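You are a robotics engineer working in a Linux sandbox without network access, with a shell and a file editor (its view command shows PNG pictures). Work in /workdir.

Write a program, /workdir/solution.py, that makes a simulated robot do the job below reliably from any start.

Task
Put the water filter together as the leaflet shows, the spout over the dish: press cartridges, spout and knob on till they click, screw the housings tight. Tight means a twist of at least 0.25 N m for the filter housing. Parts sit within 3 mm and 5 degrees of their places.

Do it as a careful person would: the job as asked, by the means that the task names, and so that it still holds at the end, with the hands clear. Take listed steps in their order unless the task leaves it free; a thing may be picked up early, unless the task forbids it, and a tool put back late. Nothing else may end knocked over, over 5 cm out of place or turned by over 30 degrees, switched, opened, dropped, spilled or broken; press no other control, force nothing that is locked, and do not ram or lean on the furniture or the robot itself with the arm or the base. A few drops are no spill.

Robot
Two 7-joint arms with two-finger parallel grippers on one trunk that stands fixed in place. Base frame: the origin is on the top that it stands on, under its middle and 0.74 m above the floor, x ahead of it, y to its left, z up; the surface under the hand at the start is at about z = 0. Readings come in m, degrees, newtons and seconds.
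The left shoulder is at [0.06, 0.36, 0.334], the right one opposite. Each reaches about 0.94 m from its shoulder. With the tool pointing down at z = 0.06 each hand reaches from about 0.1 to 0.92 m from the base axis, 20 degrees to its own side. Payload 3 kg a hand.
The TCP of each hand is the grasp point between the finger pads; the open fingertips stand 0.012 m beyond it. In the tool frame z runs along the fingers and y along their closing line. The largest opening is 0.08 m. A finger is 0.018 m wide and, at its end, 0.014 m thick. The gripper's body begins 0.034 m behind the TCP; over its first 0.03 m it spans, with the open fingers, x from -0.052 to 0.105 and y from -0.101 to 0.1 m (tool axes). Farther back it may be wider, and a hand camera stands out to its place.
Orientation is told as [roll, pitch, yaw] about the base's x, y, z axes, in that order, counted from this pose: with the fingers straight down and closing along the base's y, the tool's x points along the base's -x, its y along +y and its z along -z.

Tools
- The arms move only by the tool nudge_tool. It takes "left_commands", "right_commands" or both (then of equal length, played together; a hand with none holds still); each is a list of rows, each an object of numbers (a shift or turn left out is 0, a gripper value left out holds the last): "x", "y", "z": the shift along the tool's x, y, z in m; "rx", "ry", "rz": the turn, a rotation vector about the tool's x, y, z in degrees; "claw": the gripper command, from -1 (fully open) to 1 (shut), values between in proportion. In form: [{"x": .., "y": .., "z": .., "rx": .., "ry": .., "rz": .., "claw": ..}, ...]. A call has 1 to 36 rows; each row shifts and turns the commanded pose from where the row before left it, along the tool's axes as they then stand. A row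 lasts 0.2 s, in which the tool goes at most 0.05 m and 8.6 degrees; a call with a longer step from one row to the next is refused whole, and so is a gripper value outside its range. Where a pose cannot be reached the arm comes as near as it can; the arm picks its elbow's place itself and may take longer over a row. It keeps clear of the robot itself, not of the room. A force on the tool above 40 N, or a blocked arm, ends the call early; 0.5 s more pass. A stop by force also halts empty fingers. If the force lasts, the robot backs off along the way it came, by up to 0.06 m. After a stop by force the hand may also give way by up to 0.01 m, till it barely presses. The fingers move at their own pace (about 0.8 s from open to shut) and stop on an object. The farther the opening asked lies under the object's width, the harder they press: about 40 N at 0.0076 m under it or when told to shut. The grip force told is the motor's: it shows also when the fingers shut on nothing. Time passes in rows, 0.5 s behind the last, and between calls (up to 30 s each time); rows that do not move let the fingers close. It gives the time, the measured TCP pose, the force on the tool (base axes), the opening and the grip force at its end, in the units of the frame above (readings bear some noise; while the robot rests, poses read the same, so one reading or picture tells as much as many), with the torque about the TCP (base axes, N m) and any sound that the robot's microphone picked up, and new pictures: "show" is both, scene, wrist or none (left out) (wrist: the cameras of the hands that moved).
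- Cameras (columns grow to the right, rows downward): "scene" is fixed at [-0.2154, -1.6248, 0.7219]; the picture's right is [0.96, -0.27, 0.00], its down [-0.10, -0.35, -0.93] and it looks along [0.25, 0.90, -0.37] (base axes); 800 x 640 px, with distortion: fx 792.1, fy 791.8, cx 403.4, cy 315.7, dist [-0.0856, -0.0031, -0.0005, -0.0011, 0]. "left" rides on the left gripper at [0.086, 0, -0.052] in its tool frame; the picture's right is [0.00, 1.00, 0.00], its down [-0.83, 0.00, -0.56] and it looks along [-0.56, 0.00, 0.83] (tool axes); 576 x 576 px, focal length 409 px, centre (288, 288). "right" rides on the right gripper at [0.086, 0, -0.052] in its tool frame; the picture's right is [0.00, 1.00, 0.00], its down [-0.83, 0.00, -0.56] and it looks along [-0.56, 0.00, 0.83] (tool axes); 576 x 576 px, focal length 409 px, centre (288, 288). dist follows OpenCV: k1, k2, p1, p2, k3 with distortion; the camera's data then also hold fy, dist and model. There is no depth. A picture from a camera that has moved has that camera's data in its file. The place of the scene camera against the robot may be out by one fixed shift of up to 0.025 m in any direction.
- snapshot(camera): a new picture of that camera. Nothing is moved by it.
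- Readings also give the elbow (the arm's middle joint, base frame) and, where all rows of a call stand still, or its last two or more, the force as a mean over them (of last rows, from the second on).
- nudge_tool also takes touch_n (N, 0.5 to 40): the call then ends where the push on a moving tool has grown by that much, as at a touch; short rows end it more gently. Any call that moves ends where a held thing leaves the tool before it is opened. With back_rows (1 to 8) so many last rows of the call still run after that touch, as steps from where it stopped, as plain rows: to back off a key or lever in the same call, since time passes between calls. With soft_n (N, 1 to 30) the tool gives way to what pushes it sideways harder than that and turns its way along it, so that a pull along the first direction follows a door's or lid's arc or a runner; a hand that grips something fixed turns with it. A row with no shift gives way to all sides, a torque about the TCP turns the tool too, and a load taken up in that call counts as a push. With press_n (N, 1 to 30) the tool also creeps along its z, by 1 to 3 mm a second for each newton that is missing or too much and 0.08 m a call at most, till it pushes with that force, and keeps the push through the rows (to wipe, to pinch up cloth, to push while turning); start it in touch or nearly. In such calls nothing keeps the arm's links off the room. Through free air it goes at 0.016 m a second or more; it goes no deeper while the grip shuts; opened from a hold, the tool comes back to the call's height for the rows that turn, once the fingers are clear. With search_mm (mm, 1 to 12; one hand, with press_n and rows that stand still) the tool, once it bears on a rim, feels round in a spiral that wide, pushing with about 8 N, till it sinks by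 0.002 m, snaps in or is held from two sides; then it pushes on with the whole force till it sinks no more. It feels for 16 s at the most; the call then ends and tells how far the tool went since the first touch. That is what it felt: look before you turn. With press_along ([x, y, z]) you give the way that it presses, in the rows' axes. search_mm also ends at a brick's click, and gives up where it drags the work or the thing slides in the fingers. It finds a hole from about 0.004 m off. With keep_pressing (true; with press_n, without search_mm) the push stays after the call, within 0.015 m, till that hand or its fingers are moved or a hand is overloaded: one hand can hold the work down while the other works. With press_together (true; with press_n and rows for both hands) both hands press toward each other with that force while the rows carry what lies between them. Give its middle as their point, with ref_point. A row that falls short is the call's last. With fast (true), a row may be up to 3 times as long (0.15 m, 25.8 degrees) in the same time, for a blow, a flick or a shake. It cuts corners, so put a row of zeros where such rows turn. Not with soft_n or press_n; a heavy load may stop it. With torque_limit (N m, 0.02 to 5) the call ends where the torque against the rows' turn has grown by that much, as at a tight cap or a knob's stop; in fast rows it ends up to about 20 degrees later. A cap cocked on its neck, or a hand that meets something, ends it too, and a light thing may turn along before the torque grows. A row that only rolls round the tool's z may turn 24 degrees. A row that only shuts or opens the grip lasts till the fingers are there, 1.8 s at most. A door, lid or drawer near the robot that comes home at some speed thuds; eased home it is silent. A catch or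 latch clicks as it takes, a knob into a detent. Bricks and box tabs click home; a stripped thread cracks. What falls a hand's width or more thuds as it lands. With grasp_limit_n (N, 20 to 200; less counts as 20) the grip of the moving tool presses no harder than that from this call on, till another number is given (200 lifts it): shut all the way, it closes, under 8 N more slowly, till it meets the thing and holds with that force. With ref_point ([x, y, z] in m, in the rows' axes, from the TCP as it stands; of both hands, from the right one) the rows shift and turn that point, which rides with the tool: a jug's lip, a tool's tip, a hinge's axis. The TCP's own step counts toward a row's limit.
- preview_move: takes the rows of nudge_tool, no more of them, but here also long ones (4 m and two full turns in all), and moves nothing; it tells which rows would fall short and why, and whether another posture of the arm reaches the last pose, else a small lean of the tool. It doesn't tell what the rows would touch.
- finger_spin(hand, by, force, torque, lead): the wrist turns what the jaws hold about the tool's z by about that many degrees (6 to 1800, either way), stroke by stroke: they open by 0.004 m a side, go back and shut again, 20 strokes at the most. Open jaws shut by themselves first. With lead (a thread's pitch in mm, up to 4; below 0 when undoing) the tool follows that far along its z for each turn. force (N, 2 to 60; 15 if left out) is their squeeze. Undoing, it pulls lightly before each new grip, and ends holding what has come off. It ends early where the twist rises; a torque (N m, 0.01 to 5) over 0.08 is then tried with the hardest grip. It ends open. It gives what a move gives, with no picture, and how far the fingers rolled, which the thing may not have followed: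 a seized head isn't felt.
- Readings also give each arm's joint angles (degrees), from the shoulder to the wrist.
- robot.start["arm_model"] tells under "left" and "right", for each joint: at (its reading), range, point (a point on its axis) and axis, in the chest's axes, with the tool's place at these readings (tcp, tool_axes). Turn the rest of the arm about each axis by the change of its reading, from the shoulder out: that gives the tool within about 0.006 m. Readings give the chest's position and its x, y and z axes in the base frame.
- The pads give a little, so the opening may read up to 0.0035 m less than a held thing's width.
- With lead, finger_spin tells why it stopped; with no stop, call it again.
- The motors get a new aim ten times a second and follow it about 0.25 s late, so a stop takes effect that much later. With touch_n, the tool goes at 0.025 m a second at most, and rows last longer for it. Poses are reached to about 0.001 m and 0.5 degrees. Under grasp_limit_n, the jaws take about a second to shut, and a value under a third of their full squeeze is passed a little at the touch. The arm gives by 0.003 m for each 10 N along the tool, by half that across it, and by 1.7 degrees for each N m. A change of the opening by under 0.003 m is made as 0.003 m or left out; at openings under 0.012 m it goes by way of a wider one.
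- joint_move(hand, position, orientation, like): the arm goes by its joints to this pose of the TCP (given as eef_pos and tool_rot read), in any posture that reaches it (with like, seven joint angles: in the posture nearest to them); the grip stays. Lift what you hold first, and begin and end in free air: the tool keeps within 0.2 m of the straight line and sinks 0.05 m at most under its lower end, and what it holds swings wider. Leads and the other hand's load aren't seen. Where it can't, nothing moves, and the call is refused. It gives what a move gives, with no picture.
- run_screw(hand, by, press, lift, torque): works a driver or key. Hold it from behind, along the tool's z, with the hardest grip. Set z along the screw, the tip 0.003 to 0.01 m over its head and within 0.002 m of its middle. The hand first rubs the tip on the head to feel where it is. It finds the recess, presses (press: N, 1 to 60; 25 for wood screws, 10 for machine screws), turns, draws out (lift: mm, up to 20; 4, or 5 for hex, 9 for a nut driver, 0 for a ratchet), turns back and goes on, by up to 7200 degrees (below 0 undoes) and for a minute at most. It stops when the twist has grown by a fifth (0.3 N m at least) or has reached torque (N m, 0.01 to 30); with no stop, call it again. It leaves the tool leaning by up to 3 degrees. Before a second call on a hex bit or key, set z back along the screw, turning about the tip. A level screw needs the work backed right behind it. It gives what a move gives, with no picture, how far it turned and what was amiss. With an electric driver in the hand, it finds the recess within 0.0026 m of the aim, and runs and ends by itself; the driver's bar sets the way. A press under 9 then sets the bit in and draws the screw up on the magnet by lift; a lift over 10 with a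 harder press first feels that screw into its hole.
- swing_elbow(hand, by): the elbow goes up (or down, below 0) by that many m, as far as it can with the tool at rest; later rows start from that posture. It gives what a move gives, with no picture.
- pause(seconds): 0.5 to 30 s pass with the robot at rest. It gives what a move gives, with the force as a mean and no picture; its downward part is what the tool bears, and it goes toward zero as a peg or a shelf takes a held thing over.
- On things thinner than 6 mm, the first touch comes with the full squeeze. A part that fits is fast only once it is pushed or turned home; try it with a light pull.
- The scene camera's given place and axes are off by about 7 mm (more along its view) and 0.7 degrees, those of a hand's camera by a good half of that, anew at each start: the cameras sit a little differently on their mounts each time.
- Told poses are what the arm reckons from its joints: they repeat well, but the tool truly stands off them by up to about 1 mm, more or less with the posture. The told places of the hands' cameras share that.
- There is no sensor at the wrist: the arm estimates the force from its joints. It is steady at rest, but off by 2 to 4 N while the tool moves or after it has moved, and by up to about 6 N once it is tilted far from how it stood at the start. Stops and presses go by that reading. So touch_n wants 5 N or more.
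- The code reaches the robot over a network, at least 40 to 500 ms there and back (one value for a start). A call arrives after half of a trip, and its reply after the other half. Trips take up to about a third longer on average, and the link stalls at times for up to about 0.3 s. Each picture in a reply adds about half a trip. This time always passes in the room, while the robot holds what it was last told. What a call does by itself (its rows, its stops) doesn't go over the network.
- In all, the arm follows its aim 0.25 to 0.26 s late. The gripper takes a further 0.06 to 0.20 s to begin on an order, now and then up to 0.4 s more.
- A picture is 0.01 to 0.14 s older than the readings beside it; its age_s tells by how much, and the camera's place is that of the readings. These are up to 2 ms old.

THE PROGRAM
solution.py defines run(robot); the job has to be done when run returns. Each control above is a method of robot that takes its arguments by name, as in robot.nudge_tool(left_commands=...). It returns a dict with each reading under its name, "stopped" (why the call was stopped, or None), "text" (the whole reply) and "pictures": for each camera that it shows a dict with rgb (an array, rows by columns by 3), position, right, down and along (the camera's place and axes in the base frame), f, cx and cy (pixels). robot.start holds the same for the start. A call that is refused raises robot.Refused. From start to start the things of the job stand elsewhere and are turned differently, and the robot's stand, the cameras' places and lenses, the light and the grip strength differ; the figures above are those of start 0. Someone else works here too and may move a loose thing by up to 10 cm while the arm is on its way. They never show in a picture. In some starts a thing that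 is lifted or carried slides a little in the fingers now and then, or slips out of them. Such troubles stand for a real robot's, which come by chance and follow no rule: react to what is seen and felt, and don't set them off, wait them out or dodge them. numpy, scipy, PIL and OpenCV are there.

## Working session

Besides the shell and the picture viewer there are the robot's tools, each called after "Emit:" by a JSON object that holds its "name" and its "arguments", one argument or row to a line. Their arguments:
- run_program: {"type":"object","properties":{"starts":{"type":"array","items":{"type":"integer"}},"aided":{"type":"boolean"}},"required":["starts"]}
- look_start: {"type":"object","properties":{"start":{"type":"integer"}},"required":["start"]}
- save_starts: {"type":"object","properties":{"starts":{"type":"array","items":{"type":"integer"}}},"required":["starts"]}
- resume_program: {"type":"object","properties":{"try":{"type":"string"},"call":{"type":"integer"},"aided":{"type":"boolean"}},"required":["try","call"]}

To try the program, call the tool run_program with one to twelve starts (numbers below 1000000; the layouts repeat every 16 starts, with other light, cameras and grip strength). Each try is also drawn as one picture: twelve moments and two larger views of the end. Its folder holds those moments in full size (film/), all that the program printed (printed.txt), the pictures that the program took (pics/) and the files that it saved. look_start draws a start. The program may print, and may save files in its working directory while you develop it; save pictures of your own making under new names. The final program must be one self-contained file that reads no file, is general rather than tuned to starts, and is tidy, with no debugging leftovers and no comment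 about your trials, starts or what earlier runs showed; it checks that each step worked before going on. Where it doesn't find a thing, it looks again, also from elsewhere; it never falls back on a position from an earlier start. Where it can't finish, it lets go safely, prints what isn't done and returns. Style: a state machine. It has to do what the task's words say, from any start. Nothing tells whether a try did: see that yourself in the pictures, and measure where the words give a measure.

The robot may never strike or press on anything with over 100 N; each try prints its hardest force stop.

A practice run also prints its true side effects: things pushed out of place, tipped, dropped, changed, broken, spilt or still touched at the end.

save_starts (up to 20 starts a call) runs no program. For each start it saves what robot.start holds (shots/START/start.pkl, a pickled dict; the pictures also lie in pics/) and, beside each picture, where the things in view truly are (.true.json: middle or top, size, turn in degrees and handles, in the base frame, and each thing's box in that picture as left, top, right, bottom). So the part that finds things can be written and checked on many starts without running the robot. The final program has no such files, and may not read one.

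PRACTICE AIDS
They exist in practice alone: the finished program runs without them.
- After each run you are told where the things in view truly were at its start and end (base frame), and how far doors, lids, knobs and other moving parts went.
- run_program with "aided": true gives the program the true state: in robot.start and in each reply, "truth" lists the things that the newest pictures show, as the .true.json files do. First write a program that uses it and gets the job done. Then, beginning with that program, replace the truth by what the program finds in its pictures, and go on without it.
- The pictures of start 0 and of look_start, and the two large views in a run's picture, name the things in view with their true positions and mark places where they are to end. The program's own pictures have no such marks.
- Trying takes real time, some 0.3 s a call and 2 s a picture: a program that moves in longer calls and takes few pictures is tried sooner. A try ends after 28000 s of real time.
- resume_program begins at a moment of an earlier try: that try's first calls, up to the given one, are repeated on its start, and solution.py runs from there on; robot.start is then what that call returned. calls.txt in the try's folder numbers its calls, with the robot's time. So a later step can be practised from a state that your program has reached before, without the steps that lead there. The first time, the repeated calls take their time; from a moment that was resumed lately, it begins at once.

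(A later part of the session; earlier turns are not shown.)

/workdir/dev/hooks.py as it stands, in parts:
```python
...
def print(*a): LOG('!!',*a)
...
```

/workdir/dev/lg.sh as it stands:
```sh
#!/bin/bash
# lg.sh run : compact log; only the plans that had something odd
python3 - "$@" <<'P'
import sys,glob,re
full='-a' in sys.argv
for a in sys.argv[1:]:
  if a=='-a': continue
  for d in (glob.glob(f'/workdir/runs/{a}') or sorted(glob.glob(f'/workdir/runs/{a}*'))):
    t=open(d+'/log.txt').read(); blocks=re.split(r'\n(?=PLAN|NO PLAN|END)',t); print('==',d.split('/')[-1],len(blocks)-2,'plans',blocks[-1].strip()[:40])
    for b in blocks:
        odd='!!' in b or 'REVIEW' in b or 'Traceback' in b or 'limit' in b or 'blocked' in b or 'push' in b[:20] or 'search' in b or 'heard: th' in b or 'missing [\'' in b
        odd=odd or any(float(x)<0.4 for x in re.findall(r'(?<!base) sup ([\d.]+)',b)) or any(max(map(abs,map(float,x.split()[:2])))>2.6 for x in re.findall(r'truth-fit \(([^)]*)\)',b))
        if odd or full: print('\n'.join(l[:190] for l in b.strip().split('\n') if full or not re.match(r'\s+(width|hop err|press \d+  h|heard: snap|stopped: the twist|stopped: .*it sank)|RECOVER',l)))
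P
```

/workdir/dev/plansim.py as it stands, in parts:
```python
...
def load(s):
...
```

Emit:
{"name": "resume_program", "arguments": {
  "try": "051_start228",
  "call": 400
}}

```text
start 228: the program ran to its end; ended at 915 s after 4 calls; force stops 0; side effects: wf sediment is still touched; picture: runs/054_start228/film.png
truly, at the start (base frame, m): seal ring middle [0.455, 0.068, 0.004], turned 106.0 degrees; seal ring middle [0.076, -0.098, 0.004], turned -83.0 degrees; drip dish middle [0.197, -0.262, 0.01], turned -144.0 degrees; sediment cartridge middle [0.055, 0.145, 0.017], turned 159.0 degrees; filter housing middle [0.509, 0.282, 0.028], turned -11.0 degrees; carbon cartridge middle [0.368, 0.273, 0.017], turned 86.0 degrees; filter housing middle [0.242, 0.378, 0.028], turned -42.0 degrees; mineral cartridge middle [0.215, 0.109, 0.017], turned -16.0 degrees; filter housing middle [0.254, 0.257, 0.028], turned 151.0 degrees; spout middle [0.071, -0.201, 0.009], turned -19.0 degrees; leaflet middle [0.621, -0.026, 0.133], turned -88.0 degrees
truly, at the end (base frame, m): seal ring middle [0.367, 0.035, 0.034], turned 108.0 degrees; seal ring middle [0.368, -0.051, 0.034], turned -17.0 degrees; seal ring middle [0.368, 0.121, 0.034], turned 68.0 degrees; drip dish middle [0.197, -0.262, 0.01], turned -144.0 degrees; sediment cartridge middle [0.363, 0.122, 0.093], turned 34.0 degrees; filter housing middle [0.474, 0.453, 0.028], turned -60.0 degrees; carbon cartridge middle [0.714, 0.242, 0.017], turned 5.0 degrees; filter housing middle [0.242, 0.378, 0.028], turned -42.0 degrees; mineral cartridge middle [0.368, -0.05, 0.073], turned 46.0 degrees; filter housing middle [0.254, 0.257, 0.028], turned 151.0 degrees; spout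 middle [0.071, -0.201, 0.009], turned -19.0 degrees; leaflet middle [0.621, -0.026, 0.133], turned -88.0 degrees
start pos [0.3662, 0.1227, 0.1048] F [0.1, -0.6, 0.1] T [-0.26, 0.15, 0.15] w 0.0328 g 36.1 |  | stopped in row 8 (right hand): it sank and bears again, or is held from two sides; the commanded pose is now the measured one
open pos [0.3676, 0.1218, 0.1043] F [3.5, -0.8, -1.6] T [-0.06, 0.12, 0.28] w 0.0423 g 0.0 |  | None
up pos [0.3666, 0.1227, 0.1206] F [0.9, 0.4, 0.1] T [-0.12, 0.23, 0.07] w 0.0429 g 0.2 |  | None
```

Emit:
{"name": "resume_program", "arguments": {
  "try": "051_start228",
  "call": 397
}}

```text
start 228: the program ran to its end; ended at 902 s after 4 calls; force stops 0; side effects: wf sediment is still touched; picture: runs/055_start228/film.png
truly, at the start (base frame, m): seal ring middle [0.455, 0.068, 0.004], turned 106.0 degrees; seal ring middle [0.076, -0.098, 0.004], turned -83.0 degrees; drip dish middle [0.197, -0.262, 0.01], turned -144.0 degrees; sediment cartridge middle [0.055, 0.145, 0.017], turned 159.0 degrees; filter housing middle [0.509, 0.282, 0.028], turned -11.0 degrees; carbon cartridge middle [0.368, 0.273, 0.017], turned 86.0 degrees; filter housing middle [0.242, 0.378, 0.028], turned -42.0 degrees; mineral cartridge middle [0.215, 0.109, 0.017], turned -16.0 degrees; filter housing middle [0.254, 0.257, 0.028], turned 151.0 degrees; spout middle [0.071, -0.201, 0.009], turned -19.0 degrees; leaflet middle [0.621, -0.026, 0.133], turned -88.0 degrees
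truly, at the end (base frame, m): seal ring middle [0.367, 0.035, 0.034], turned 108.0 degrees; seal ring middle [0.368, -0.051, 0.034], turned -17.0 degrees; seal ring middle [0.368, 0.121, 0.034], turned 68.0 degrees; drip dish middle [0.197, -0.262, 0.01], turned -144.0 degrees; sediment cartridge middle [0.365, 0.12, 0.11], turned 34.0 degrees; filter housing middle [0.474, 0.453, 0.028], turned -60.0 degrees; carbon cartridge middle [0.714, 0.242, 0.017], turned 5.0 degrees; filter housing middle [0.242, 0.378, 0.028], turned -42.0 degrees; mineral cartridge middle [0.368, -0.05, 0.073], turned 46.0 degrees; filter housing middle [0.254, 0.257, 0.028], turned 151.0 degrees; spout middle [0.071, -0.201, 0.009], turned -19.0 degrees; leaflet middle [0.621, -0.026, 0.133], turned -88.0 degrees
start pos [0.3695, 0.12, 0.1219] F [0.4, -0.2, -1.6] T [-0.02, 0.11, 0.22] w 0.0331 g 36.1 |  | None
open pos [0.3695, 0.12, 0.1218] F [0.4, -0.4, -1.5] T [-0.01, 0.11, 0.22] w 0.0429 g 0.2 |  | None
up pos [0.3692, 0.1204, 0.1377] F [2.0, 0.2, -1.0] T [-0.14, 0.3, 0.25] w 0.0429 g 0.1 |  | None
```

```bash
cd /workdir && awk '$2>920 && $2<1060' runs/051_start228/calls.txt | awk '{printf "%s %s %s; ",$1,$2,substr($4,1,5)}'; python3 dev/rv.py 051_start228 87 88 89 90 91 92 93 94 95 96 97 98
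```

```text
406 920.7 nudge; 407 921.0 snaps; 408 921.7 previ; 409 924.1 nudge; 410 924.5 snaps; 411 925.1 previ; 412 932.8 nudge; 413 933.1 snaps; 414 933.8 previ; 415 938.3 nudge; 416 938.6 snaps; 417 939.3 previ; 418 945.9 nudge; 419 946.2 snaps; 420 946.9 previ; 421 955.0 nudge; 422 956.2 nudge; 423 956.5 snaps; 424 957.3 previ; 425 965.3 nudge; 426 968.9 nudge; 427 969.2 previ; 428 976.1 nudge; 429 976.5 snaps; 430 981.6 previ; 431 985.1 nudge; 432 985.5 snaps; 433 986.1 previ; 434 992.5 nudge; 435 992.9 snaps; 436 993.6 previ; 437 1001.6 nudge; 438 1003.9 nudge; 439 1004.2 snaps; 440 1004.9 previ; 441 1012.9 nudge; 442 1014.3 nudge; 443 1014.7 snaps; 444 1018.1 previ; 445 1026.1 nudge; 446 1028.3 nudge; 447 1029.6 nudge; 448 1032.4 nudge; 449 1032.7 snaps; 450 1036.5 nudge; 451 1036.9 snaps; 452 1039.7 nudge; 453 1040.0 snaps; 454 1043.0 nudge; 455 1043.4 snaps; 456 1045.6 nudge; 457 1045.9 snaps; 458 1049.0 nudge; 459 1049.3 snaps; 460 1051.7 nudge; 461 1052.1 snaps; 462 1055.5 nudge; 463 1055.8 snaps; 464 1059.0 nudge; 465 1059.3 snaps; 466 1059.8 previ; 
```

View /workdir/v/a.png

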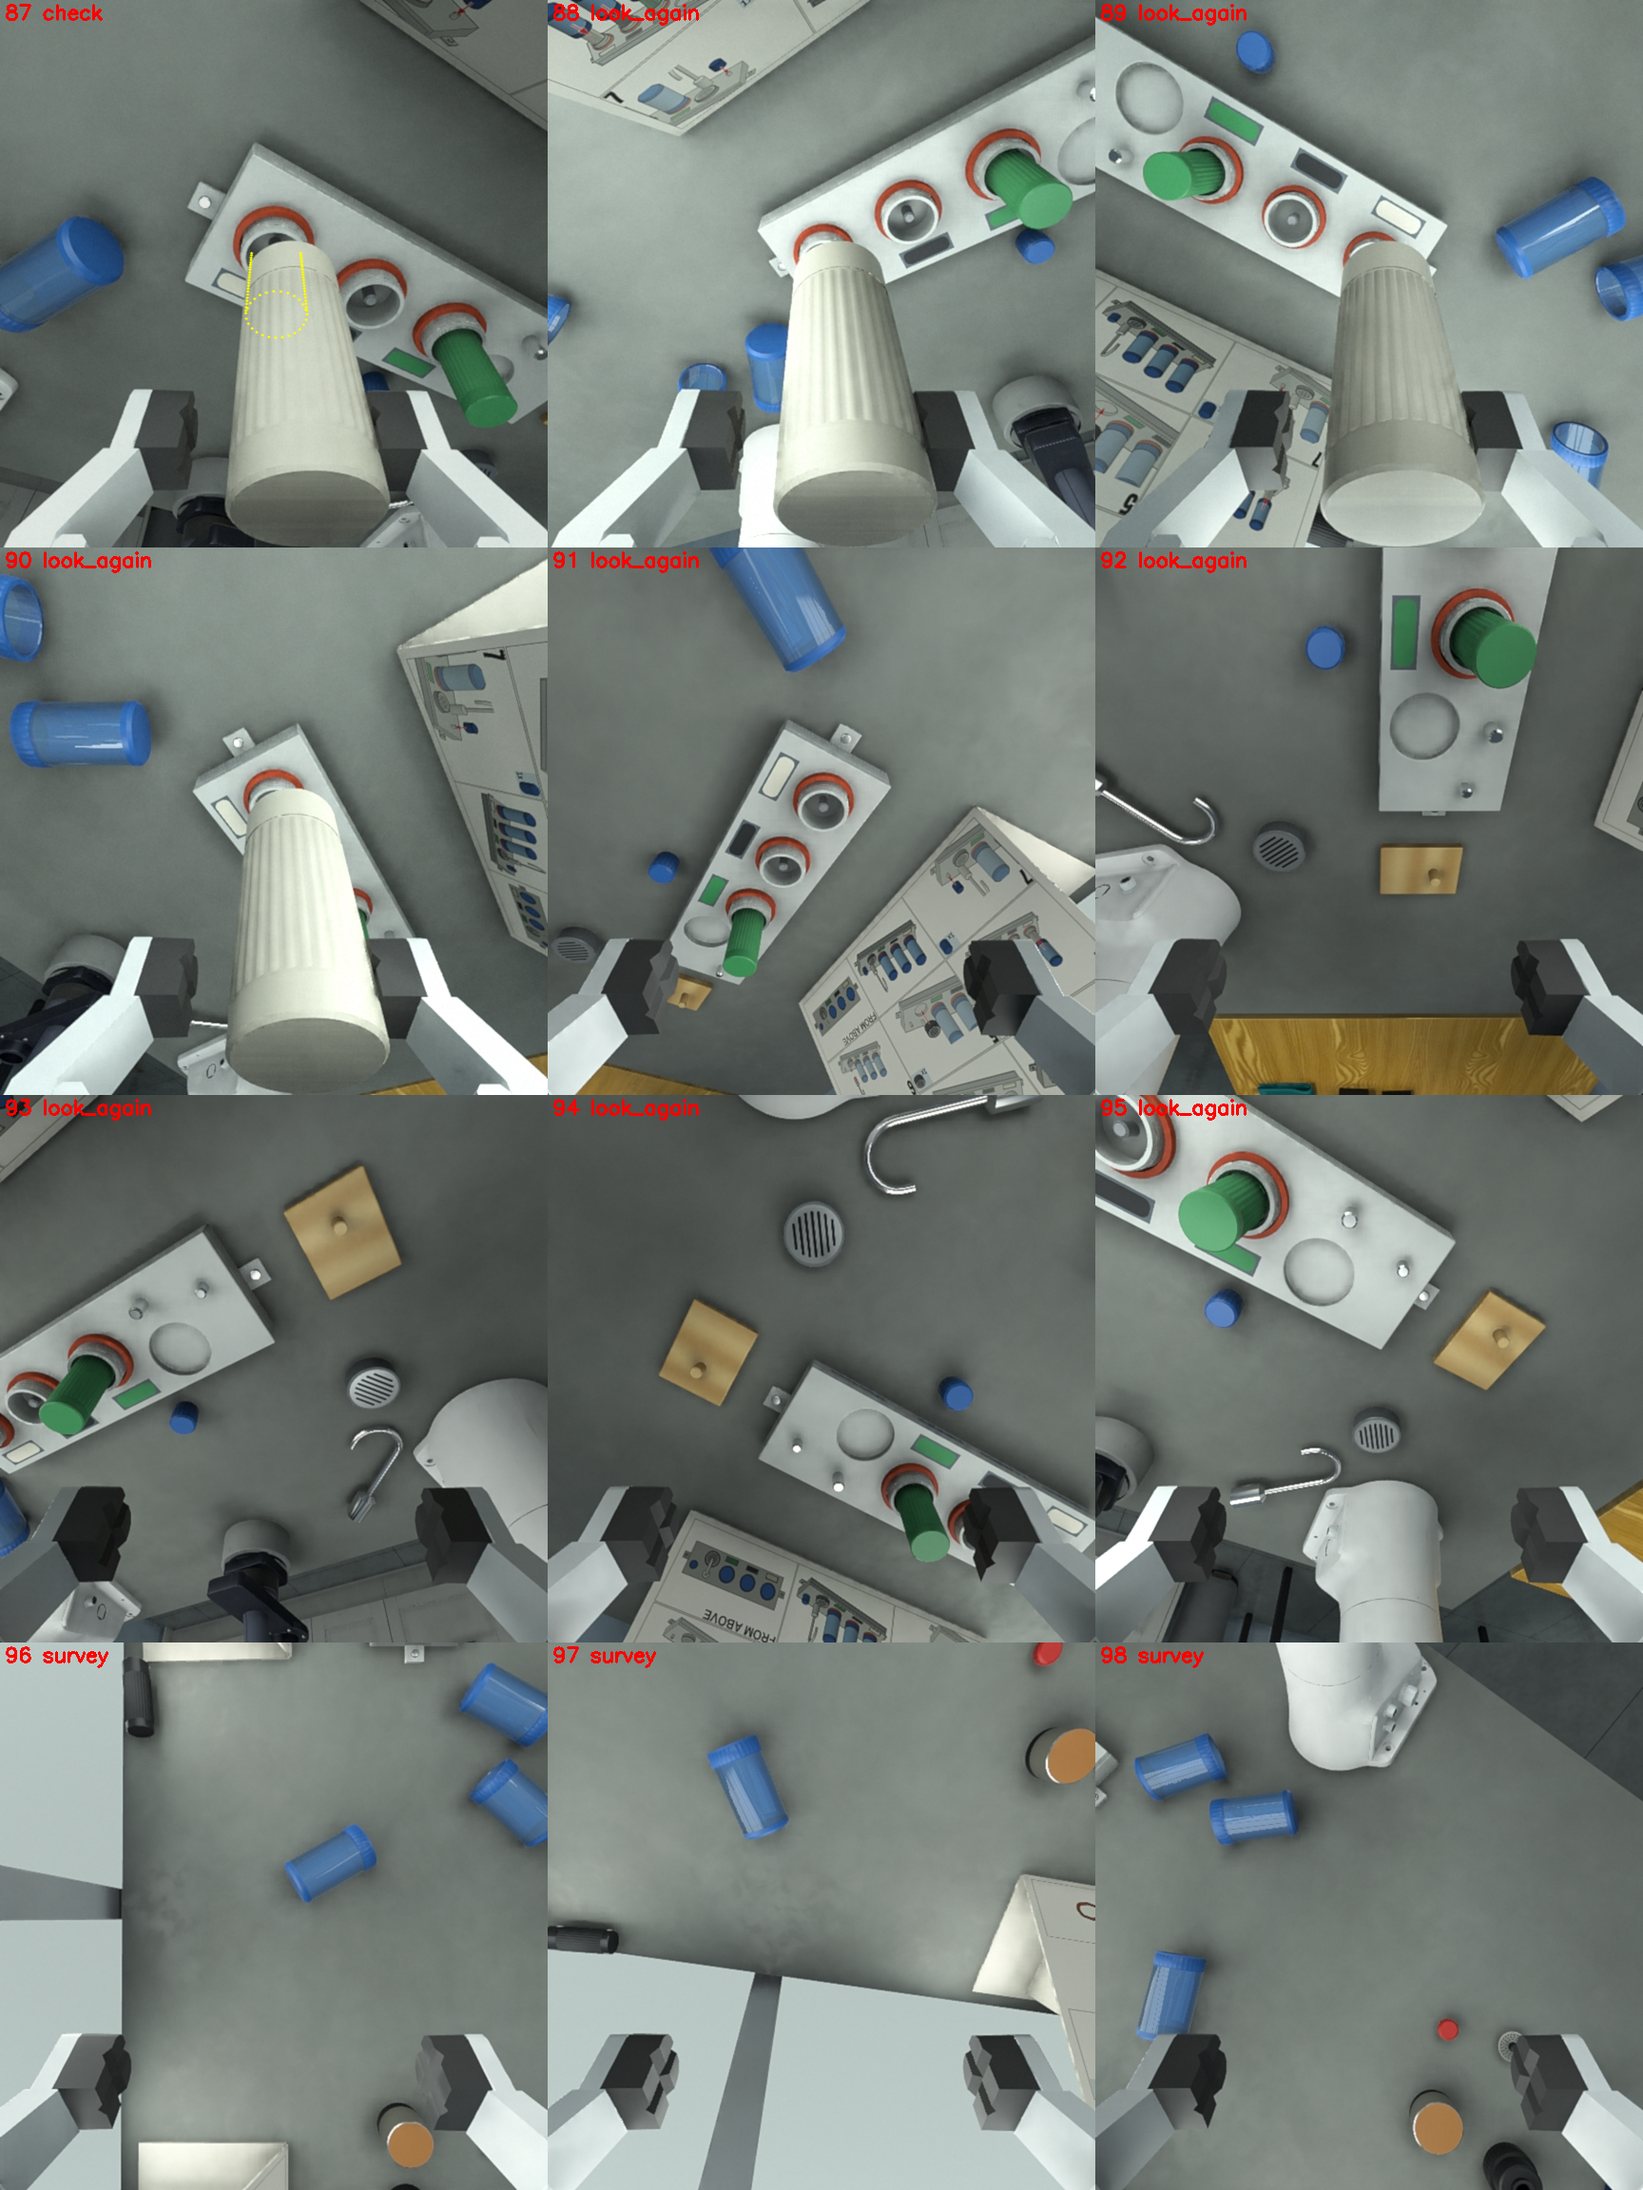

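```bash
cd /workdir && cat > solution.py <<'E'
import numpy as np
def show(tag,r):
    h=r['text'].partition('heard')[2].split('\n')[0]
    T=r.get('truth'); T=T['things'] if isinstance(T,dict) else T
    print(tag,'pos',r['right_eef_pos'],'F',r['right_force'],'w',r['right_width'],'|',h,'|',r.get('stopped'),[t['centre'] for t in T or [] if 'sedim' in str(t)])
def run(robot):
    N=lambda rows,**k: robot.nudge_tool(right_commands=rows,show='wrist',**k)
    op=lambda w: N([{'claw':1-w/0.04},{},{},{},{}])
    show('up',N([{'z':-0.01}]*3+[{},{}]))
    for w in (0.043,0.06,0.07,0.08,0.08): show('open',op(w))
    for i in range(3): show('wait',N([{}]*30))
    show('shake',N([{'y':0.04},{'y':-0.04}]*3+[{},{}]))
    show('shake',N([{'z':-0.04},{'z':0.04}]*3+[{},{}]))
    show('shake',N([{'x':-0.04},{'x':0.04}]*3+[{},{}]))
E
```

```text
(no output)
```

Emit:
{"name": "resume_program", "arguments": {
  "try": "051_start228",
  "call": 397,
  "aided": true
}}

```text
start 228: the program ran to its end; ended at 939 s after 12 calls; force stops 0; side effects: wf sediment is still touched; picture: runs/056_start228/film.png
truly, at the start (base frame, m): seal ring middle [0.455, 0.068, 0.004], turned 106.0 degrees; seal ring middle [0.076, -0.098, 0.004], turned -83.0 degrees; drip dish middle [0.197, -0.262, 0.01], turned -144.0 degrees; sediment cartridge middle [0.055, 0.145, 0.017], turned 159.0 degrees; filter housing middle [0.509, 0.282, 0.028], turned -11.0 degrees; carbon cartridge middle [0.368, 0.273, 0.017], turned 86.0 degrees; filter housing middle [0.242, 0.378, 0.028], turned -42.0 degrees; mineral cartridge middle [0.215, 0.109, 0.017], turned -16.0 degrees; filter housing middle [0.254, 0.257, 0.028], turned 151.0 degrees; spout middle [0.071, -0.201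, 0.009], turned -19.0 degrees; leaflet middle [0.621, -0.026, 0.133], turned -88.0 degrees
truly, at the end (base frame, m): seal ring middle [0.367, 0.035, 0.034], turned 108.0 degrees; seal ring middle [0.368, -0.051, 0.034], turned -17.0 degrees; seal ring middle [0.368, 0.121, 0.034], turned 68.0 degrees; drip dish middle [0.197, -0.262, 0.01], turned -144.0 degrees; sediment cartridge middle [0.347, 0.125, 0.124], turned 34.0 degrees; filter housing middle [0.474, 0.453, 0.028], turned -60.0 degrees; carbon cartridge middle [0.714, 0.242, 0.017], turned 5.0 degrees; filter housing middle [0.242, 0.378, 0.028], turned -42.0 degrees; mineral cartridge middle [0.368, -0.05, 0.073], turned 46.0 degrees; filter housing middle [0.254, 0.257, 0.028], turned 151.0 degrees; spout middle [0.071, -0.201, 0.009], turned -19.0 degrees; leaflet middle [0.621, -0.026, 0.133], turned -88.0 degrees
up pos [0.3693, 0.1199, 0.1524] F [0.9, 0.3, -1.1] w 0.0328 |  | None [[0.37, 0.119, 0.125]]
open pos [0.3693, 0.1199, 0.1521] F [0.8, 0.2, -1.0] w 0.0429 |  | None [[0.365, 0.12, 0.124]]
open pos [0.3693, 0.1199, 0.152] F [0.9, 0.3, -1.1] w 0.06 |  | None [[0.357, 0.123, 0.124]]
open pos [0.3693, 0.1199, 0.1519] F [0.9, 0.3, -1.0] w 0.0699 |  | None [[0.352, 0.124, 0.124]]
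open pos [0.3694, 0.1202, 0.1519] F [0.8, 0.2, -1.0] w 0.08 |  | None [[0.347, 0.125, 0.124]]
open pos [0.3694, 0.1202, 0.1519] F [0.8, 0.3, -1.0] w 0.08 |  | None [[0.347, 0.125, 0.124]]
wait pos [0.3694, 0.1201, 0.1519] F [0.8, 0.2, -1.0] w 0.08 |  | None [[0.347, 0.125, 0.124]]
wait pos [0.3694, 0.1201, 0.1519] F [0.8, 0.2, -1.0] w 0.08 |  | None [[0.347, 0.125, 0.124]]
wait pos [0.3694, 0.1202, 0.1519] F [0.9, 0.3, -1.0] w 0.08 |  | None [[0.347, 0.125, 0.124]]
shake pos [0.3697, 0.1201, 0.1519] F [-0.5, 0.1, -0.9] w 0.08 |  | None [[0.347, 0.125, 0.124]]
shake pos [0.3694, 0.1202, 0.1522] F [1.1, 0.0, -0.5] w 0.08 |  | None [[0.347, 0.125, 0.124]]
shake pos [0.3696, 0.1198, 0.152] F [1.2, 0.5, -1.1] w 0.08 |  | None [[0.347, 0.125, 0.124]]
```

```bash
cd /workdir && cat > solution.py <<'E'
import numpy as np
def show(tag,r):
    h=r['text'].partition('heard')[2].split('\n')[0]
    T=r.get('truth'); T=T['things'] if isinstance(T,dict) else T
    print(tag,'pos',r['right_eef_pos'],r['right_tool_rot'],'F',r['right_force'],'w',r['right_width'],'|',h,'|',r.get('stopped'),[t['centre'] for t in T or [] if 'sedim' in str(t)])
def run(robot):
    N=lambda rows,**k: robot.nudge_tool(right_commands=rows,show='wrist',**k)
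    op=lambda w: N([{'claw':1-w/0.04},{},{},{},{}])
    show('up',N([{'z':-0.02}]*5+[{},{}]))
    show('open',op(0.08))
    for k in ('ry','rx','rz'):
        show(k,N([{k:8}]*5+[{}]*5))
        show(k,N([{k:-8}]*10+[{}]*5))
        show(k,N([{k:8}]*5+[{}]*5))
E
```

```text
(no output)
```

Emit:
{"name": "resume_program", "arguments": {
  "try": "051_start228",
  "call": 397,
  "aided": true
}}

```text
start 228: the program ran to its end; ended at 932 s after 11 calls; force stops 0; side effects: wf sediment is still touched; picture: runs/057_start228/film.png
truly, at the start (base frame, m): seal ring middle [0.455, 0.068, 0.004], turned 106.0 degrees; seal ring middle [0.076, -0.098, 0.004], turned -83.0 degrees; drip dish middle [0.197, -0.262, 0.01], turned -144.0 degrees; sediment cartridge middle [0.055, 0.145, 0.017], turned 159.0 degrees; filter housing middle [0.509, 0.282, 0.028], turned -11.0 degrees; carbon cartridge middle [0.368, 0.273, 0.017], turned 86.0 degrees; filter housing middle [0.242, 0.378, 0.028], turned -42.0 degrees; mineral cartridge middle [0.215, 0.109, 0.017], turned -16.0 degrees; filter housing middle [0.254, 0.257, 0.028], turned 151.0 degrees; spout middle [0.071, -0.201, 0.009], turned -19.0 degrees; leaflet middle [0.621, -0.026, 0.133], turned -88.0 degrees
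truly, at the end (base frame, m): seal ring middle [0.367, 0.035, 0.034], turned 108.0 degrees; seal ring middle [0.368, -0.051, 0.034], turned -17.0 degrees; seal ring middle [0.368, 0.121, 0.034], turned 68.0 degrees; drip dish middle [0.197, -0.262, 0.01], turned -144.0 degrees; sediment cartridge middle [0.348, 0.125, 0.194], turned 34.0 degrees; filter housing middle [0.474, 0.453, 0.028], turned -60.0 degrees; carbon cartridge middle [0.714, 0.242, 0.017], turned 5.0 degrees; filter housing middle [0.242, 0.378, 0.028], turned -42.0 degrees; mineral cartridge middle [0.368, -0.05, 0.073], turned 46.0 degrees; filter housing middle [0.254, 0.257, 0.028], turned 151.0 degrees; spout middle [0.071, -0.201, 0.009], turned -19.0 degrees; leaflet middle [0.621, -0.026, 0.133], turned -88.0 degrees
up pos [0.3688, 0.1197, 0.2221] [0.0, 0.0, 75.1] F [0.9, 0.2, -1.1] w 0.0328 |  | None [[0.369, 0.119, 0.194]]
open pos [0.3688, 0.1197, 0.2217] [0.0, 0.0, 75.1] F [0.9, 0.2, -1.1] w 0.08 |  | None [[0.346, 0.125, 0.194]]
ry pos [0.3695, 0.1207, 0.2216] [0.0, 40.0, 75.0] F [1.3, 1.0, -1.9] w 0.08 |  | None [[0.343, 0.108, 0.201]]
ry pos [0.369, 0.1205, 0.2221] [0.2, -40.0, 74.9] F [1.7, 0.1, 0.9] w 0.08 |  | None [[0.352, 0.143, 0.201]]
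ry pos [0.3691, 0.1197, 0.2221] [-0.3, -0.1, 75.1] F [0.5, 0.0, -0.4] w 0.08 |  | None [[0.347, 0.125, 0.194]]
rx pos [0.3694, 0.1197, 0.2224] [-40.2, 0.0, 75.0] F [1.6, -1.1, 0.7] w 0.08 |  | None [[0.37, 0.119, 0.186]]
rx pos [0.3695, 0.1201, 0.2222] [39.8, 0.0, 75.0] F [1.3, 2.3, -2.1] w 0.08 |  | None [[0.335, 0.129, 0.216]]
rx pos [0.3692, 0.1195, 0.2223] [-0.3, 0.0, 75.1] F [-0.8, -0.1, -0.5] w 0.08 |  | None [[0.347, 0.125, 0.195]]
rz pos [0.3693, 0.1201, 0.2216] [0.0, -0.3, 35.3] F [2.1, 0.3, 0.0] w 0.08 |  | None [[0.356, 0.139, 0.194]]
rz pos [0.3692, 0.1206, 0.2217] [-0.2, 0.1, 114.9] F [-0.4, -0.5, -0.4] w 0.08 |  | None [[0.349, 0.11, 0.194]]
rz pos [0.3696, 0.1203, 0.2218] [-0.2, 0.0, 75.0] F [0.0, 0.0, -0.1] w 0.08 |  | None [[0.348, 0.125, 0.194]]
```

```bash
cd /workdir && cat > solution.py <<'E'
import numpy as np
def show(tag,r):
    h=r['text'].partition('heard')[2].split('\n')[0]
    print(tag,'pos',r['right_eef_pos'],r['right_tool_rot'],'F',r['right_force'],'T',r['right_wrist_torque'],'w',r['right_width'],'|',h,'|',r.get('stopped'))
def run(robot):
    N=lambda rows,**k: robot.nudge_tool(right_commands=rows,**k)
    op=lambda w: N([{'claw':1-w/0.04},{},{}])
    show('open',op(0.043))
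    for k,a in (('ry',2),('rx',1.5),('rz',15)):
        show(k,N([{k:a}]*4+[{}]*2))
        show(k,N([{k:-a}]*8+[{}]*2))
        show(k,N([{k:a}]*4+[{}]*2))
        show('wider',op(0.05)); show('back',op(0.043))
E
```

```text
(no output)
```

Emit:
{"name": "resume_program", "arguments": {
  "try": "051_start228",
  "call": 404
}}

```text
start 228: the program ran to its end; ended at 952 s after 16 calls; force stops 0; side effects: wf sediment is still touched; picture: runs/058_start228/film.png
truly, at the start (base frame, m): seal ring middle [0.455, 0.068, 0.004], turned 106.0 degrees; seal ring middle [0.076, -0.098, 0.004], turned -83.0 degrees; drip dish middle [0.197, -0.262, 0.01], turned -144.0 degrees; sediment cartridge middle [0.055, 0.145, 0.017], turned 159.0 degrees; filter housing middle [0.509, 0.282, 0.028], turned -11.0 degrees; carbon cartridge middle [0.368, 0.273, 0.017], turned 86.0 degrees; filter housing middle [0.242, 0.378, 0.028], turned -42.0 degrees; mineral cartridge middle [0.215, 0.109, 0.017], turned -16.0 degrees; filter housing middle [0.254, 0.257, 0.028], turned 151.0 degrees; spout middle [0.071, -0.201, 0.009], turned -19.0 degrees; leaflet middle [0.621, -0.026, 0.133], turned -88.0 degrees
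truly, at the end (base frame, m): seal ring middle [0.367, 0.035, 0.034], turned 108.0 degrees; seal ring middle [0.368, -0.051, 0.034], turned -17.0 degrees; seal ring middle [0.368, 0.121, 0.034], turned 68.0 degrees; drip dish middle [0.197, -0.262, 0.01], turned -144.0 degrees; sediment cartridge middle [0.366, 0.121, 0.074], turned 34.0 degrees; filter housing middle [0.474, 0.453, 0.028], turned -60.0 degrees; carbon cartridge middle [0.714, 0.242, 0.017], turned 5.0 degrees; filter housing middle [0.242, 0.378, 0.028], turned -42.0 degrees; mineral cartridge middle [0.368, -0.05, 0.073], turned 46.0 degrees; filter housing middle [0.254, 0.257, 0.028], turned 151.0 degrees; spout middle [0.071, -0.201, 0.009], turned -19.0 degrees; leaflet middle [0.621, -0.026, 0.133], turned -88.0 degrees
open pos [0.3689, 0.1213, 0.1005] [-1.0, 0.8, 74.4] F [6.2, -0.5, -1.1] T [-0.15, 0.16, 0.12] w 0.042 |  | None
ry pos [0.3703, 0.1244, 0.1009] [-0.9, 5.7, 74.3] F [7.6, -0.2, 3.0] T [1.29, -0.22, 0.1] w 0.0418 |  | None
ry pos [0.3678, 0.1171, 0.1008] [-0.4, -4.7, 74.6] F [0.8, -13.1, 13.6] T [-1.61, 0.79, 0.28] w 0.042 |  | None
ry pos [0.3685, 0.122, 0.1004] [-0.9, 0.7, 74.5] F [2.2, -3.5, 8.9] T [-0.22, 0.29, 0.26] w 0.0423 |  | None
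wider pos [0.3712, 0.1207, 0.1008] [-1.1, 0.6, 74.4] F [5.5, -0.7, -0.1] T [-0.24, 0.11, 0.34] w 0.049 |  | None
back pos [0.3694, 0.1215, 0.1007] [-0.9, 0.8, 74.5] F [1.6, -0.7, 0.6] T [-0.17, 0.27, 0.28] w 0.0429 |  | None
rx pos [0.3681, 0.1221, 0.1022] [-5.8, 0.8, 74.5] F [3.0, -6.2, 12.7] T [-0.17, 1.1, 0.11] w 0.0423 |  | None
rx pos [0.3676, 0.1222, 0.0985] [5.1, 0.7, 74.7] F [3.6, -1.5, 4.3] T [-0.47, 0.3, 0.26] w 0.0426 |  | None
rx pos [0.368, 0.1223, 0.1007] [-0.7, 0.6, 74.5] F [4.1, -2.5, 8.7] T [-0.29, 0.32, 0.15] w 0.0423 |  | None
wider pos [0.3708, 0.1209, 0.1005] [-1.1, 0.5, 74.4] F [6.1, 0.1, -0.5] T [-0.34, 0.07, 0.2] w 0.049 |  | None
back pos [0.3691, 0.1216, 0.1009] [-1.1, 0.5, 74.4] F [2.3, -0.2, 1.0] T [-0.24, 0.13, 0.25] w 0.0426 |  | None
rz pos [0.3678, 0.1211, 0.1003] [-0.6, -0.5, 14.7] F [3.2, -8.9, 9.9] T [0.08, 0.34, 0.29] w 0.0415 |  | None
rz pos [0.3674, 0.123, 0.1003] [0.0, 1.1, 134.4] F [2.8, -0.9, 8.3] T [-0.34, 0.18, 0.18] w 0.0426 |  | None
rz pos [0.3679, 0.1225, 0.1004] [-0.9, 0.7, 74.8] F [3.9, -4.4, 8.3] T [-0.42, 0.55, 0.23] w 0.0423 |  | None
wider pos [0.3713, 0.1211, 0.1007] [-1.0, 0.7, 74.7] F [8.4, -0.9, -2.0] T [-0.28, 0.21, 0.15] w 0.0493 |  | None
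back pos [0.3689, 0.1217, 0.101] [-1.1, 0.7, 74.7] F [4.2, -0.8, -0.2] T [-0.24, 0.45, 0.2] w 0.0429 |  | None
```

```bash
cd /workdir && cp keep/solution_051_hooks.py solution.py && python3 dev/rolls.py && python3 - <<'E'
import pickle,numpy as np
R=pickle.load(open('/tmp/rolls.pkl','rb')); print(len(R))
for r in R:
    if r[4]>0.15: print(r[0],r[1],round(r[2],3),round(r[3],2),round(r[4],2),r[5],r[6].round(3))
E
for f in runs/04[0-9]*/log.txt runs/05[01]*/log.txt; do if grep -q "Not done" $f; then echo $f $(grep "Setback" $f | tail -1 | cut -c1-80); fi; done; ls -d runs/04[0-9]* runs/05[01]* | cut -c6-8 | uniq -c | tr '\n' ' '
```

```text
cartridge 0 0.1 26 [35 15 11  7  7  6  5  5  5  4  4  3  2  2]
cartridge 0.1 0.17 11 [29 12  9  9  6  4  2  1  1  1  1]
cartridge 0.25 1 3 [8 7 3]
dish 0 0.1 2 [42  8]
dish 0.17 0.25 2 [18  2]
housing 0 0.1 29 [23 22 10  9  9  7  6  6  5  5  4  3  3  3]
housing 0.1 0.17 12 [8 8 7 7 6 5 4 1 0 0 0 0]
housing 0.17 0.25 15 [25 25 24 13  9  9  8  8  7  7  6  5  5  3]
housing 0.25 1 8 [34 19 17 16 10 10  9  0]
knob 0 0.1 2 [7 2]
knob 0.1 0.17 1 [10]
knob 0.17 0.25 1 [24]
seal ring 0 0.1 11 [9 7 6 4 3 2 1 0 0 0 0]
seal ring 0.1 0.17 2 [10  5]
seal ring 0.17 0.25 2 [4 3]
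seal ring 0.25 1 1 [36]
spout 0 0.1 6 [4 1 1 1 1 0]
spout 0.1 0.17 7 [9 7 7 1 1 0 0]
spout 0.17 0.25 4 [8 7 6 2]
spout 0.25 1 3 [23 17  1]
148
housing 31 0.21 0.88 0.25 030_start15 [0.302 0.389 0.028]
spout 10 0.281 1.0 0.23 035_start80 [ 0.33  -0.11   0.032]
housing 11 0.224 0.45 0.25 035_start80 [0.134 0.155 0.028]
spout 3 0.323 1.0 0.17 035_start81 [ 0.513 -0.467  0.008]
housing 6 0.088 0.0 0.23 035_start83 [ 0.417 -0.015  0.093]
dish 5 0.067 1.0 0.42 035_start88 [ 0.447 -0.493  0.028]
dish 22 0.23 0.83 0.18 035_start88 [ 0.202 -0.242  0.01 ]
seal ring 23 0.405 1.0 0.36 039_start127 [0.155 0.149 0.004]
knob 16 0.235 1.0 0.24 039_start129 [ 0.147 -0.194  0.013]
housing 14 0.288 1.0 0.34 042_start157 [0.733 0.469 0.049]
housing 27 0.084 1.0 0.22 042_start161 [0.272 0.518 0.028]
housing 15 0.215 0.7 0.24 042_start161 [0.361 0.259 0.028]
housing 25 0.373 0.0 0.19 044_start167 [0.28  0.385 0.028]
cartridge 36 0.158 0.01 0.29 050_start200 [-0.019 -0.192  0.017]
housing 17 0.425 0.08 0.16 050_start206 [0.411 0.229 0.028]
cartridge 6 0.077 0.0 0.35 051_start228 [0.715 0.242 0.017]
housing 27 0.329 0.0 0.17 051_start230 [0.382 0.405 0.028]
runs/042_start157/log.txt !! Setback: there is no way to the housing
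runs/044_start176/log.txt !! Setback: no spout is found
runs/045_start157/log.txt !! Setback: no green cartridge is found
runs/050_start200/log.txt !! Setback: there is no way to the white cartridge
runs/050_start219/log.txt !! Setback: there is no way to the knob
runs/051_start228/log.txt !! Setback: there is no way to the black cartridge
      1 040      12 041      12 042       1 043      12 044       2 045       1 046       1 047       1 048      12 049      12 050      12 051 
```

```bash
cd /workdir && bash dev/lg.sh 051_start231 | cut -c1-170 | head -120; sed -n 183,200p runs/051_start229/log.txt | cut -c1-170; grep -n -B6 -A4 "force on the tool\|limit" runs/051_start233/log.txt | cut -c1-170 | head -60
```

```text
== 051_start231 34 plans END clock 2312 real 1898
PLAN 168s left seal ring at [ 0.509 -0.092  0.004] grip z16 tilt 0 -> seat
   v21 appro d(0.0 0.0 0.0) turn 0 sup 0.00 truth-fit (13.5 -89.6 -0.0)
!! Setback: the seal ring isn't where it was
   (v22 in approach)
LOOK_AGAIN
PLAN 414s left white cartridge at [0.34  0.233 0.017] grip z69 tilt 75 -> lie
   v42 appro d(0.0 0.0 0.0) turn 0 sup 0.99 truth-fit (-0.3 -0.4 -0.1)
   feel off (-0.1 0.6 3.9)
!! Setback: the fingers met something
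   (v43 in approach)
   feel off (-0.6 -0.1 0.5)
LOOK_AGAIN
PLAN 478s left white cartridge at [0.34  0.233 0.018] grip z42 tilt 75 -> lie
   v48 appro d(-0.2 -0.2 -1.0) turn 0 sup 0.94 truth-fit (-0.2 -0.0 -0.1)
   stopped: stopped in row 7 (left hand): the held thing left the tool; the commanded pose is now the measured one
!! Setback: stopped in row 7 (left hand): the held thing left the tool; the commanded pose is now the measured one
   (v49 in grasp)
   feel off (-0.4 -0.5 0.3)
LOOK_AGAIN
PLAN 669s right green cartridge at [0.194 0.213 0.017] grip z30 tilt 120 -> lie
   v60 appro d(-0.2 -0.8 0.0) turn 0 sup 0.98 truth-fit (0.2 0.4 -0.1)
   stopped: stopped in row 4 (right hand): the held thing left the tool; the commanded pose is now the measured one
!! Setback: stopped in row 4 (right hand): the held thing left the tool; the commanded pose is now the measured one
   (v61 in grasp)
   feel off (-0.5 0.0 0.6)
LOOK_AGAIN
PLAN 803s left green cartridge at [ 0.21  -0.07   0.017] grip z55 tilt 75 -> up
!! hop off 6.0
   v69 appro d(1.0 -0.2 -0.0) turn 0 sup 0.80 truth-fit (-1.1 -0.1 -0.1)
   stopped: stopped in row 31 (left hand): the held thing left the tool; the commanded pose is now the measured one
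!! Setback: stopped in row 31 (left hand): the held thing left the tool; the commanded pose is now the measured one
   (v70 in carry)
   feel off (0.2 0.1 -0.2)
LOOK_AGAIN
PLAN 910s right green cartridge at [0.221 0.109 0.017] grip z69 tilt 60 -> up
   v75 appro d(0.1 -1.2 -0.0) turn 0 sup 0.90 truth-fit (-0.5 1.2 -0.1)
   v76 fit green d(1.0 0.3 0.8) rot[ 0 -1  0] sup 0.35 truth-fit (-0.1 -0.3 0.6)
   feel off (0.1 -0.2 5.7)
   v77 check d(-0.9 -0.2 -0.0) turn 0 sup 0.78 truth-fit (-0.1 -0.1 0.5)
PLAN 958s left green cartridge at [ 0.209 -0.07   0.042] grip z52 tilt 0 -> seat
   v78 appro d(0.4 -0.3 -0.0) turn 0 sup 0.71 truth-fit (-0.5 0.2 0.5)
   v79 fit green d(-0.3 0.0 -0.6) rot[0 0 0] sup 0.75 truth-fit (0.5 -0.3 -0.3)
   feel off (-0.2 -0.3 16.5)
   press 10 {'search_mm': 4} h 5.7  touch: [-0.0002, 0.0002, -0.0053]
   v80 seatfit check green d(-0.3 0.5 0.4) turn 1.3 s 0.66
PLAN 1282s left housing at [0.43  0.25  0.049] grip z92 tilt 0 -> seat
   v93 appro d(-1.0 0.3 -0.0) turn 0 sup 0.88 truth-fit (0.0 -0.5 -0.0)
   stopped: stopped in row 6 (left hand): the held thing left the tool; the commanded pose is now the measured one
!! Setback: stopped in row 6 (left hand): the held thing left the tool; the commanded pose is now the measured one
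   (v94 in grasp)
   feel off (-0.1 -0.2 -0.2)
LOOK_AGAIN
PLAN 1396s right housing at [0.39  0.269 0.049] grip z92 tilt 0 -> seat
   v102 appro d(-1.4 -1.0 -0.0) turn 0 sup 0.82 truth-fit (-0.4 -0.2 0.0)
   stopped: stopped in row 6 (right hand): the held thing left the tool; the commanded pose is now the measured one
!! Setback: stopped in row 6 (right hand): the held thing left the tool; the commanded pose is now the measured one
   (v103 in grasp)
   feel off (-0.2 -0.4 0.2)
LOOK_AGAIN
PLAN 1467s right housing at [0.337 0.272 0.028] grip z68 tilt 75 -> up
   v108 appro d(0.3 -0.2 -0.0) turn 0 sup 0.74 truth-fit (-0.6 -0.4 -0.2)
   stopped: stopped in row 6 (right hand): the held thing left the tool; the commanded pose is now the measured one
!! Setback: stopped in row 6 (right hand): the held thing left the tool; the commanded pose is now the measured one
   (v109 in grasp)
   feel off (-0.2 -0.1 1.0)
LOOK_AGAIN
PLAN 2023s right spout at [ 0.463 -0.508  0.075] grip z125 tilt 0 -> seat
   v135 appro d(0.4 0.4 -0.0) turn 0 sup 0.64 truth-fit (0.4 -0.0 -0.2)
   stopped: stopped in row 6 (right hand): the held thing left the tool; the commanded pose is now the measured one
!! Setback: stopped in row 6 (right hand): the held thing left the tool; the commanded pose is now the measured one
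   (v136 in carry)
   feel off (0.0 0.6 0.2)
LOOK_AGAIN
PLAN 2191s left knob at [ 0.329 -0.118  0.013] grip z19 tilt 10 -> seat
   v147 appro d(0.8 0.3 -0.0) turn 0 sup 0.74 truth-fit (-0.2 -0.0 -0.0)
   stopped: stopped in row 1 (left hand): the force on the tool passed its limit at 40 N (the readings are from after the stop); the commanded pose is now the measured on
   v148 fit knob d(0.2 -0.2 1.5) rot[ 0 -1  0] sup 0.84 truth-fit (-0.2 -1.1 -0.8)
   feel off (0.2 0.1 13.9)
   press 10 {'search_mm': 4} h 1.3  touch: [-0.0003, 0.0009, -0.0103]
   v149 seatfit check knob d(0.5 -0.4 0.7) turn 0.2 s 0.82
   v150 seatfit review knob d(0.2 0.1 -0.0) turn 0.2 s 0.87
   v150 seatfit review dish d(0.1 0.3 0.3) turn 0.5 s 0.86
   v150 seatfit review spout d(0.0 0.1 -0.3) turn 0.7 s 0.68
   v150 seatfit review spout d(0.1 -0.2 -0.3) turn 1.5 s 0.55
   v150 seatfit review spout d(0.0 -0.2 -0.4) turn 0.2 s 0.61
   v150 seatfit review spout d(0.1 -0.1 -0.3) turn 2.0 s 0.57
   v150 seatfit review spout d(0.1 -0.1 -0.2) turn 2.7 s 0.58
LEAVE
   (v92 in press)
RECOVER
   feel off (-0.2 0.7 -1.1)
LOOK_AGAIN
PLAN 1484s right spout at [0.464 0.04  0.122] grip z125 tilt 0 -> seat
   v97 appro d(-0.5 -1.3 -0.0) turn 0 sup 0.58 truth-fit (-43.1 -10.4 -16.2)
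   width 0.0075
   v98 fit spout d(-0.4 0.4 -0.4) rot[0 0 0] sup 0.37 truth-fit (47.3 0.4 -14.7)
   feel off (-0.3 0.1 18.7)
   press 10 {'search_mm': 4} h 16.1  touch: [0.0001, 0.0008, -0.0005]
   press 15  h 16.0 
   stopped: stopped in row 3 (right hand): the force on the tool passed its limit at 40 N (the readings are from after the stop); the commanded pose is now the measured o
   heard: snap
   press 22  h 15.0 
   v99 seatfit check spout d(-0.0 -0.1 0.1) turn 1.3 s 0.64
   v100 seatfit check spout d(-0.2 -0.1 -0.5) turn 0.5 s 0.70
   v100 seatfit check spout d(-0.0 0.1 0.3) turn 0.5 s 0.55
!! Setback: the spout doesn't stay on its seat
164-   v109 appro d(0.2 1.9 -0.0) turn 0 sup 0.60 truth-fit (-0.6 -0.4 -0.2)
165-   width 0.0085
166-   v110 fit spout d(-0.8 -0.6 -3.1) rot[-1  2  0] sup 0.62 truth-fit (-1.2 -1.2 -6.0)
167-   v110 fit base d(0.6 -0.3 0.6) rot[0 0 0] sup 0.96 
168-   feel off (0.2 -0.5 9.3)
169-   press 15  h 7.0 
170:   stopped: stopped in row 4 (left hand): the force on the tool passed its limit at 53 N (the readings are from after the stop); the commanded pose is now the measure
171-   heard: snap
172-   press 22  h 5.8 
173-   v111 seatfit check spout d(0.6 0.5 0.8) turn 0.9 s 0.61
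174-   v111 seatfit check spout d(-2.4 0.5 -0.8) turn 0.7 s 0.63
```

```bash
cd /workdir && tail -32 runs/051_start231/log.txt | cut -c1-200 | head -24; python3 dev/rv.py 051_start231 147 148 149; sed -n 165,184p runs/051_start229/log.txt | cut -c1-170
```

```text
   v145 fit spout d(-0.8 0.1 -1.4) rot[0 0 0] sup 0.64 truth-fit (-1.1 -0.4 -1.3)
   feel off (0.7 -0.4 4.2)
   heard: snap
   press 15  h 0.8 
   v146 seatfit check spout d(0.2 -0.0 -0.2) turn 0.5 s 0.70
   v146 seatfit check spout d(0.1 -0.1 0.0) turn 3.8 s 0.61
   v146 seatfit check spout d(0.4 -0.2 0.8) turn 2.1 s 0.59
   v146 seatfit check spout d(0.6 0.2 1.2) turn 1.0 s 0.58
   v146 seatfit check spout d(0.6 0.2 1.1) turn 1.5 s 0.59
   v146 seatfit check spout d(0.8 0.4 2.0) turn 2.9 s 0.63
PLAN 2191s left knob at [ 0.329 -0.118  0.013] grip z19 tilt 10 -> seat
   v147 appro d(0.8 0.3 -0.0) turn 0 sup 0.74 truth-fit (-0.2 -0.0 -0.0)
   stopped: stopped in row 1 (left hand): the force on the tool passed its limit at 40 N (the readings are from after the stop); the commanded pose is now the measured one
   width 0.0284
   v148 fit knob d(0.2 -0.2 1.5) rot[ 0 -1  0] sup 0.84 truth-fit (-0.2 -1.1 -0.8)
   feel off (0.2 0.1 13.9)
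   stopped: stopped in row 8 (left hand): it sank and bears again, or is held from two sides; the commanded pose is now the measured one
   press 10 {'search_mm': 4} h 1.3  touch: [-0.0003, 0.0009, -0.0103]
   press 15  h 1.1 
   press 22  h 1.1 
   heard: snap
   press 30  h 0.1 
   v149 seatfit check knob d(0.5 -0.4 0.7) turn 0.2 s 0.82
   v150 seatfit review knob d(0.2 0.1 -0.0) turn 0.2 s 0.87
   v89 appro d(-7.1 -10.9 0.0) turn 0 sup 0.43 truth-fit (7.1 11.5 -0.2)
PLAN 1396s left spout at [ 0.21  -0.101  0.075] grip z125 tilt 0 -> seat
   v90 appro d(1.0 2.1 0.0) turn 0 sup 0.44 truth-fit (6.1 9.5 -0.2)
   width 0.0073
   v91 fit spout d(3.9 0.6 -8.0) rot[-1  3  0] sup 0.61 truth-fit (5.5 0.2 -7.8)
   feel off (0.6 -0.2 13.3)
   press 15  h 10.6 
   press 22  h 10.6 
   stopped: stopped in row 5 (left hand): the force on the tool passed its limit at 40 N (the readings are from after the stop); the commanded pose is now the measured on
   press 30  h 7.8 
   press 30  h 1.1 
   stopped: stopped in row 13 (left hand): the force on the tool passed its limit at 42 N (the readings are from after the stop); the commanded pose is now the measured o
   feel off (-0.6 -2.2 24.5)
   stopped: stopped in row 9 (left hand): the force on the tool passed its limit at 44 N (the readings are from after the stop); the commanded pose is now the measured on
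   feel off (-0.2 -2.4 23.7)
   stopped: stopped in row 6 (left hand): the force on the tool passed its limit at 43 N (the readings are from after the stop); the commanded pose is now the measured on
   feel off (-0.5 -2.5 24.0)
!! Setback: the spout doesn't click
   (v92 in press)
RECOVER
```

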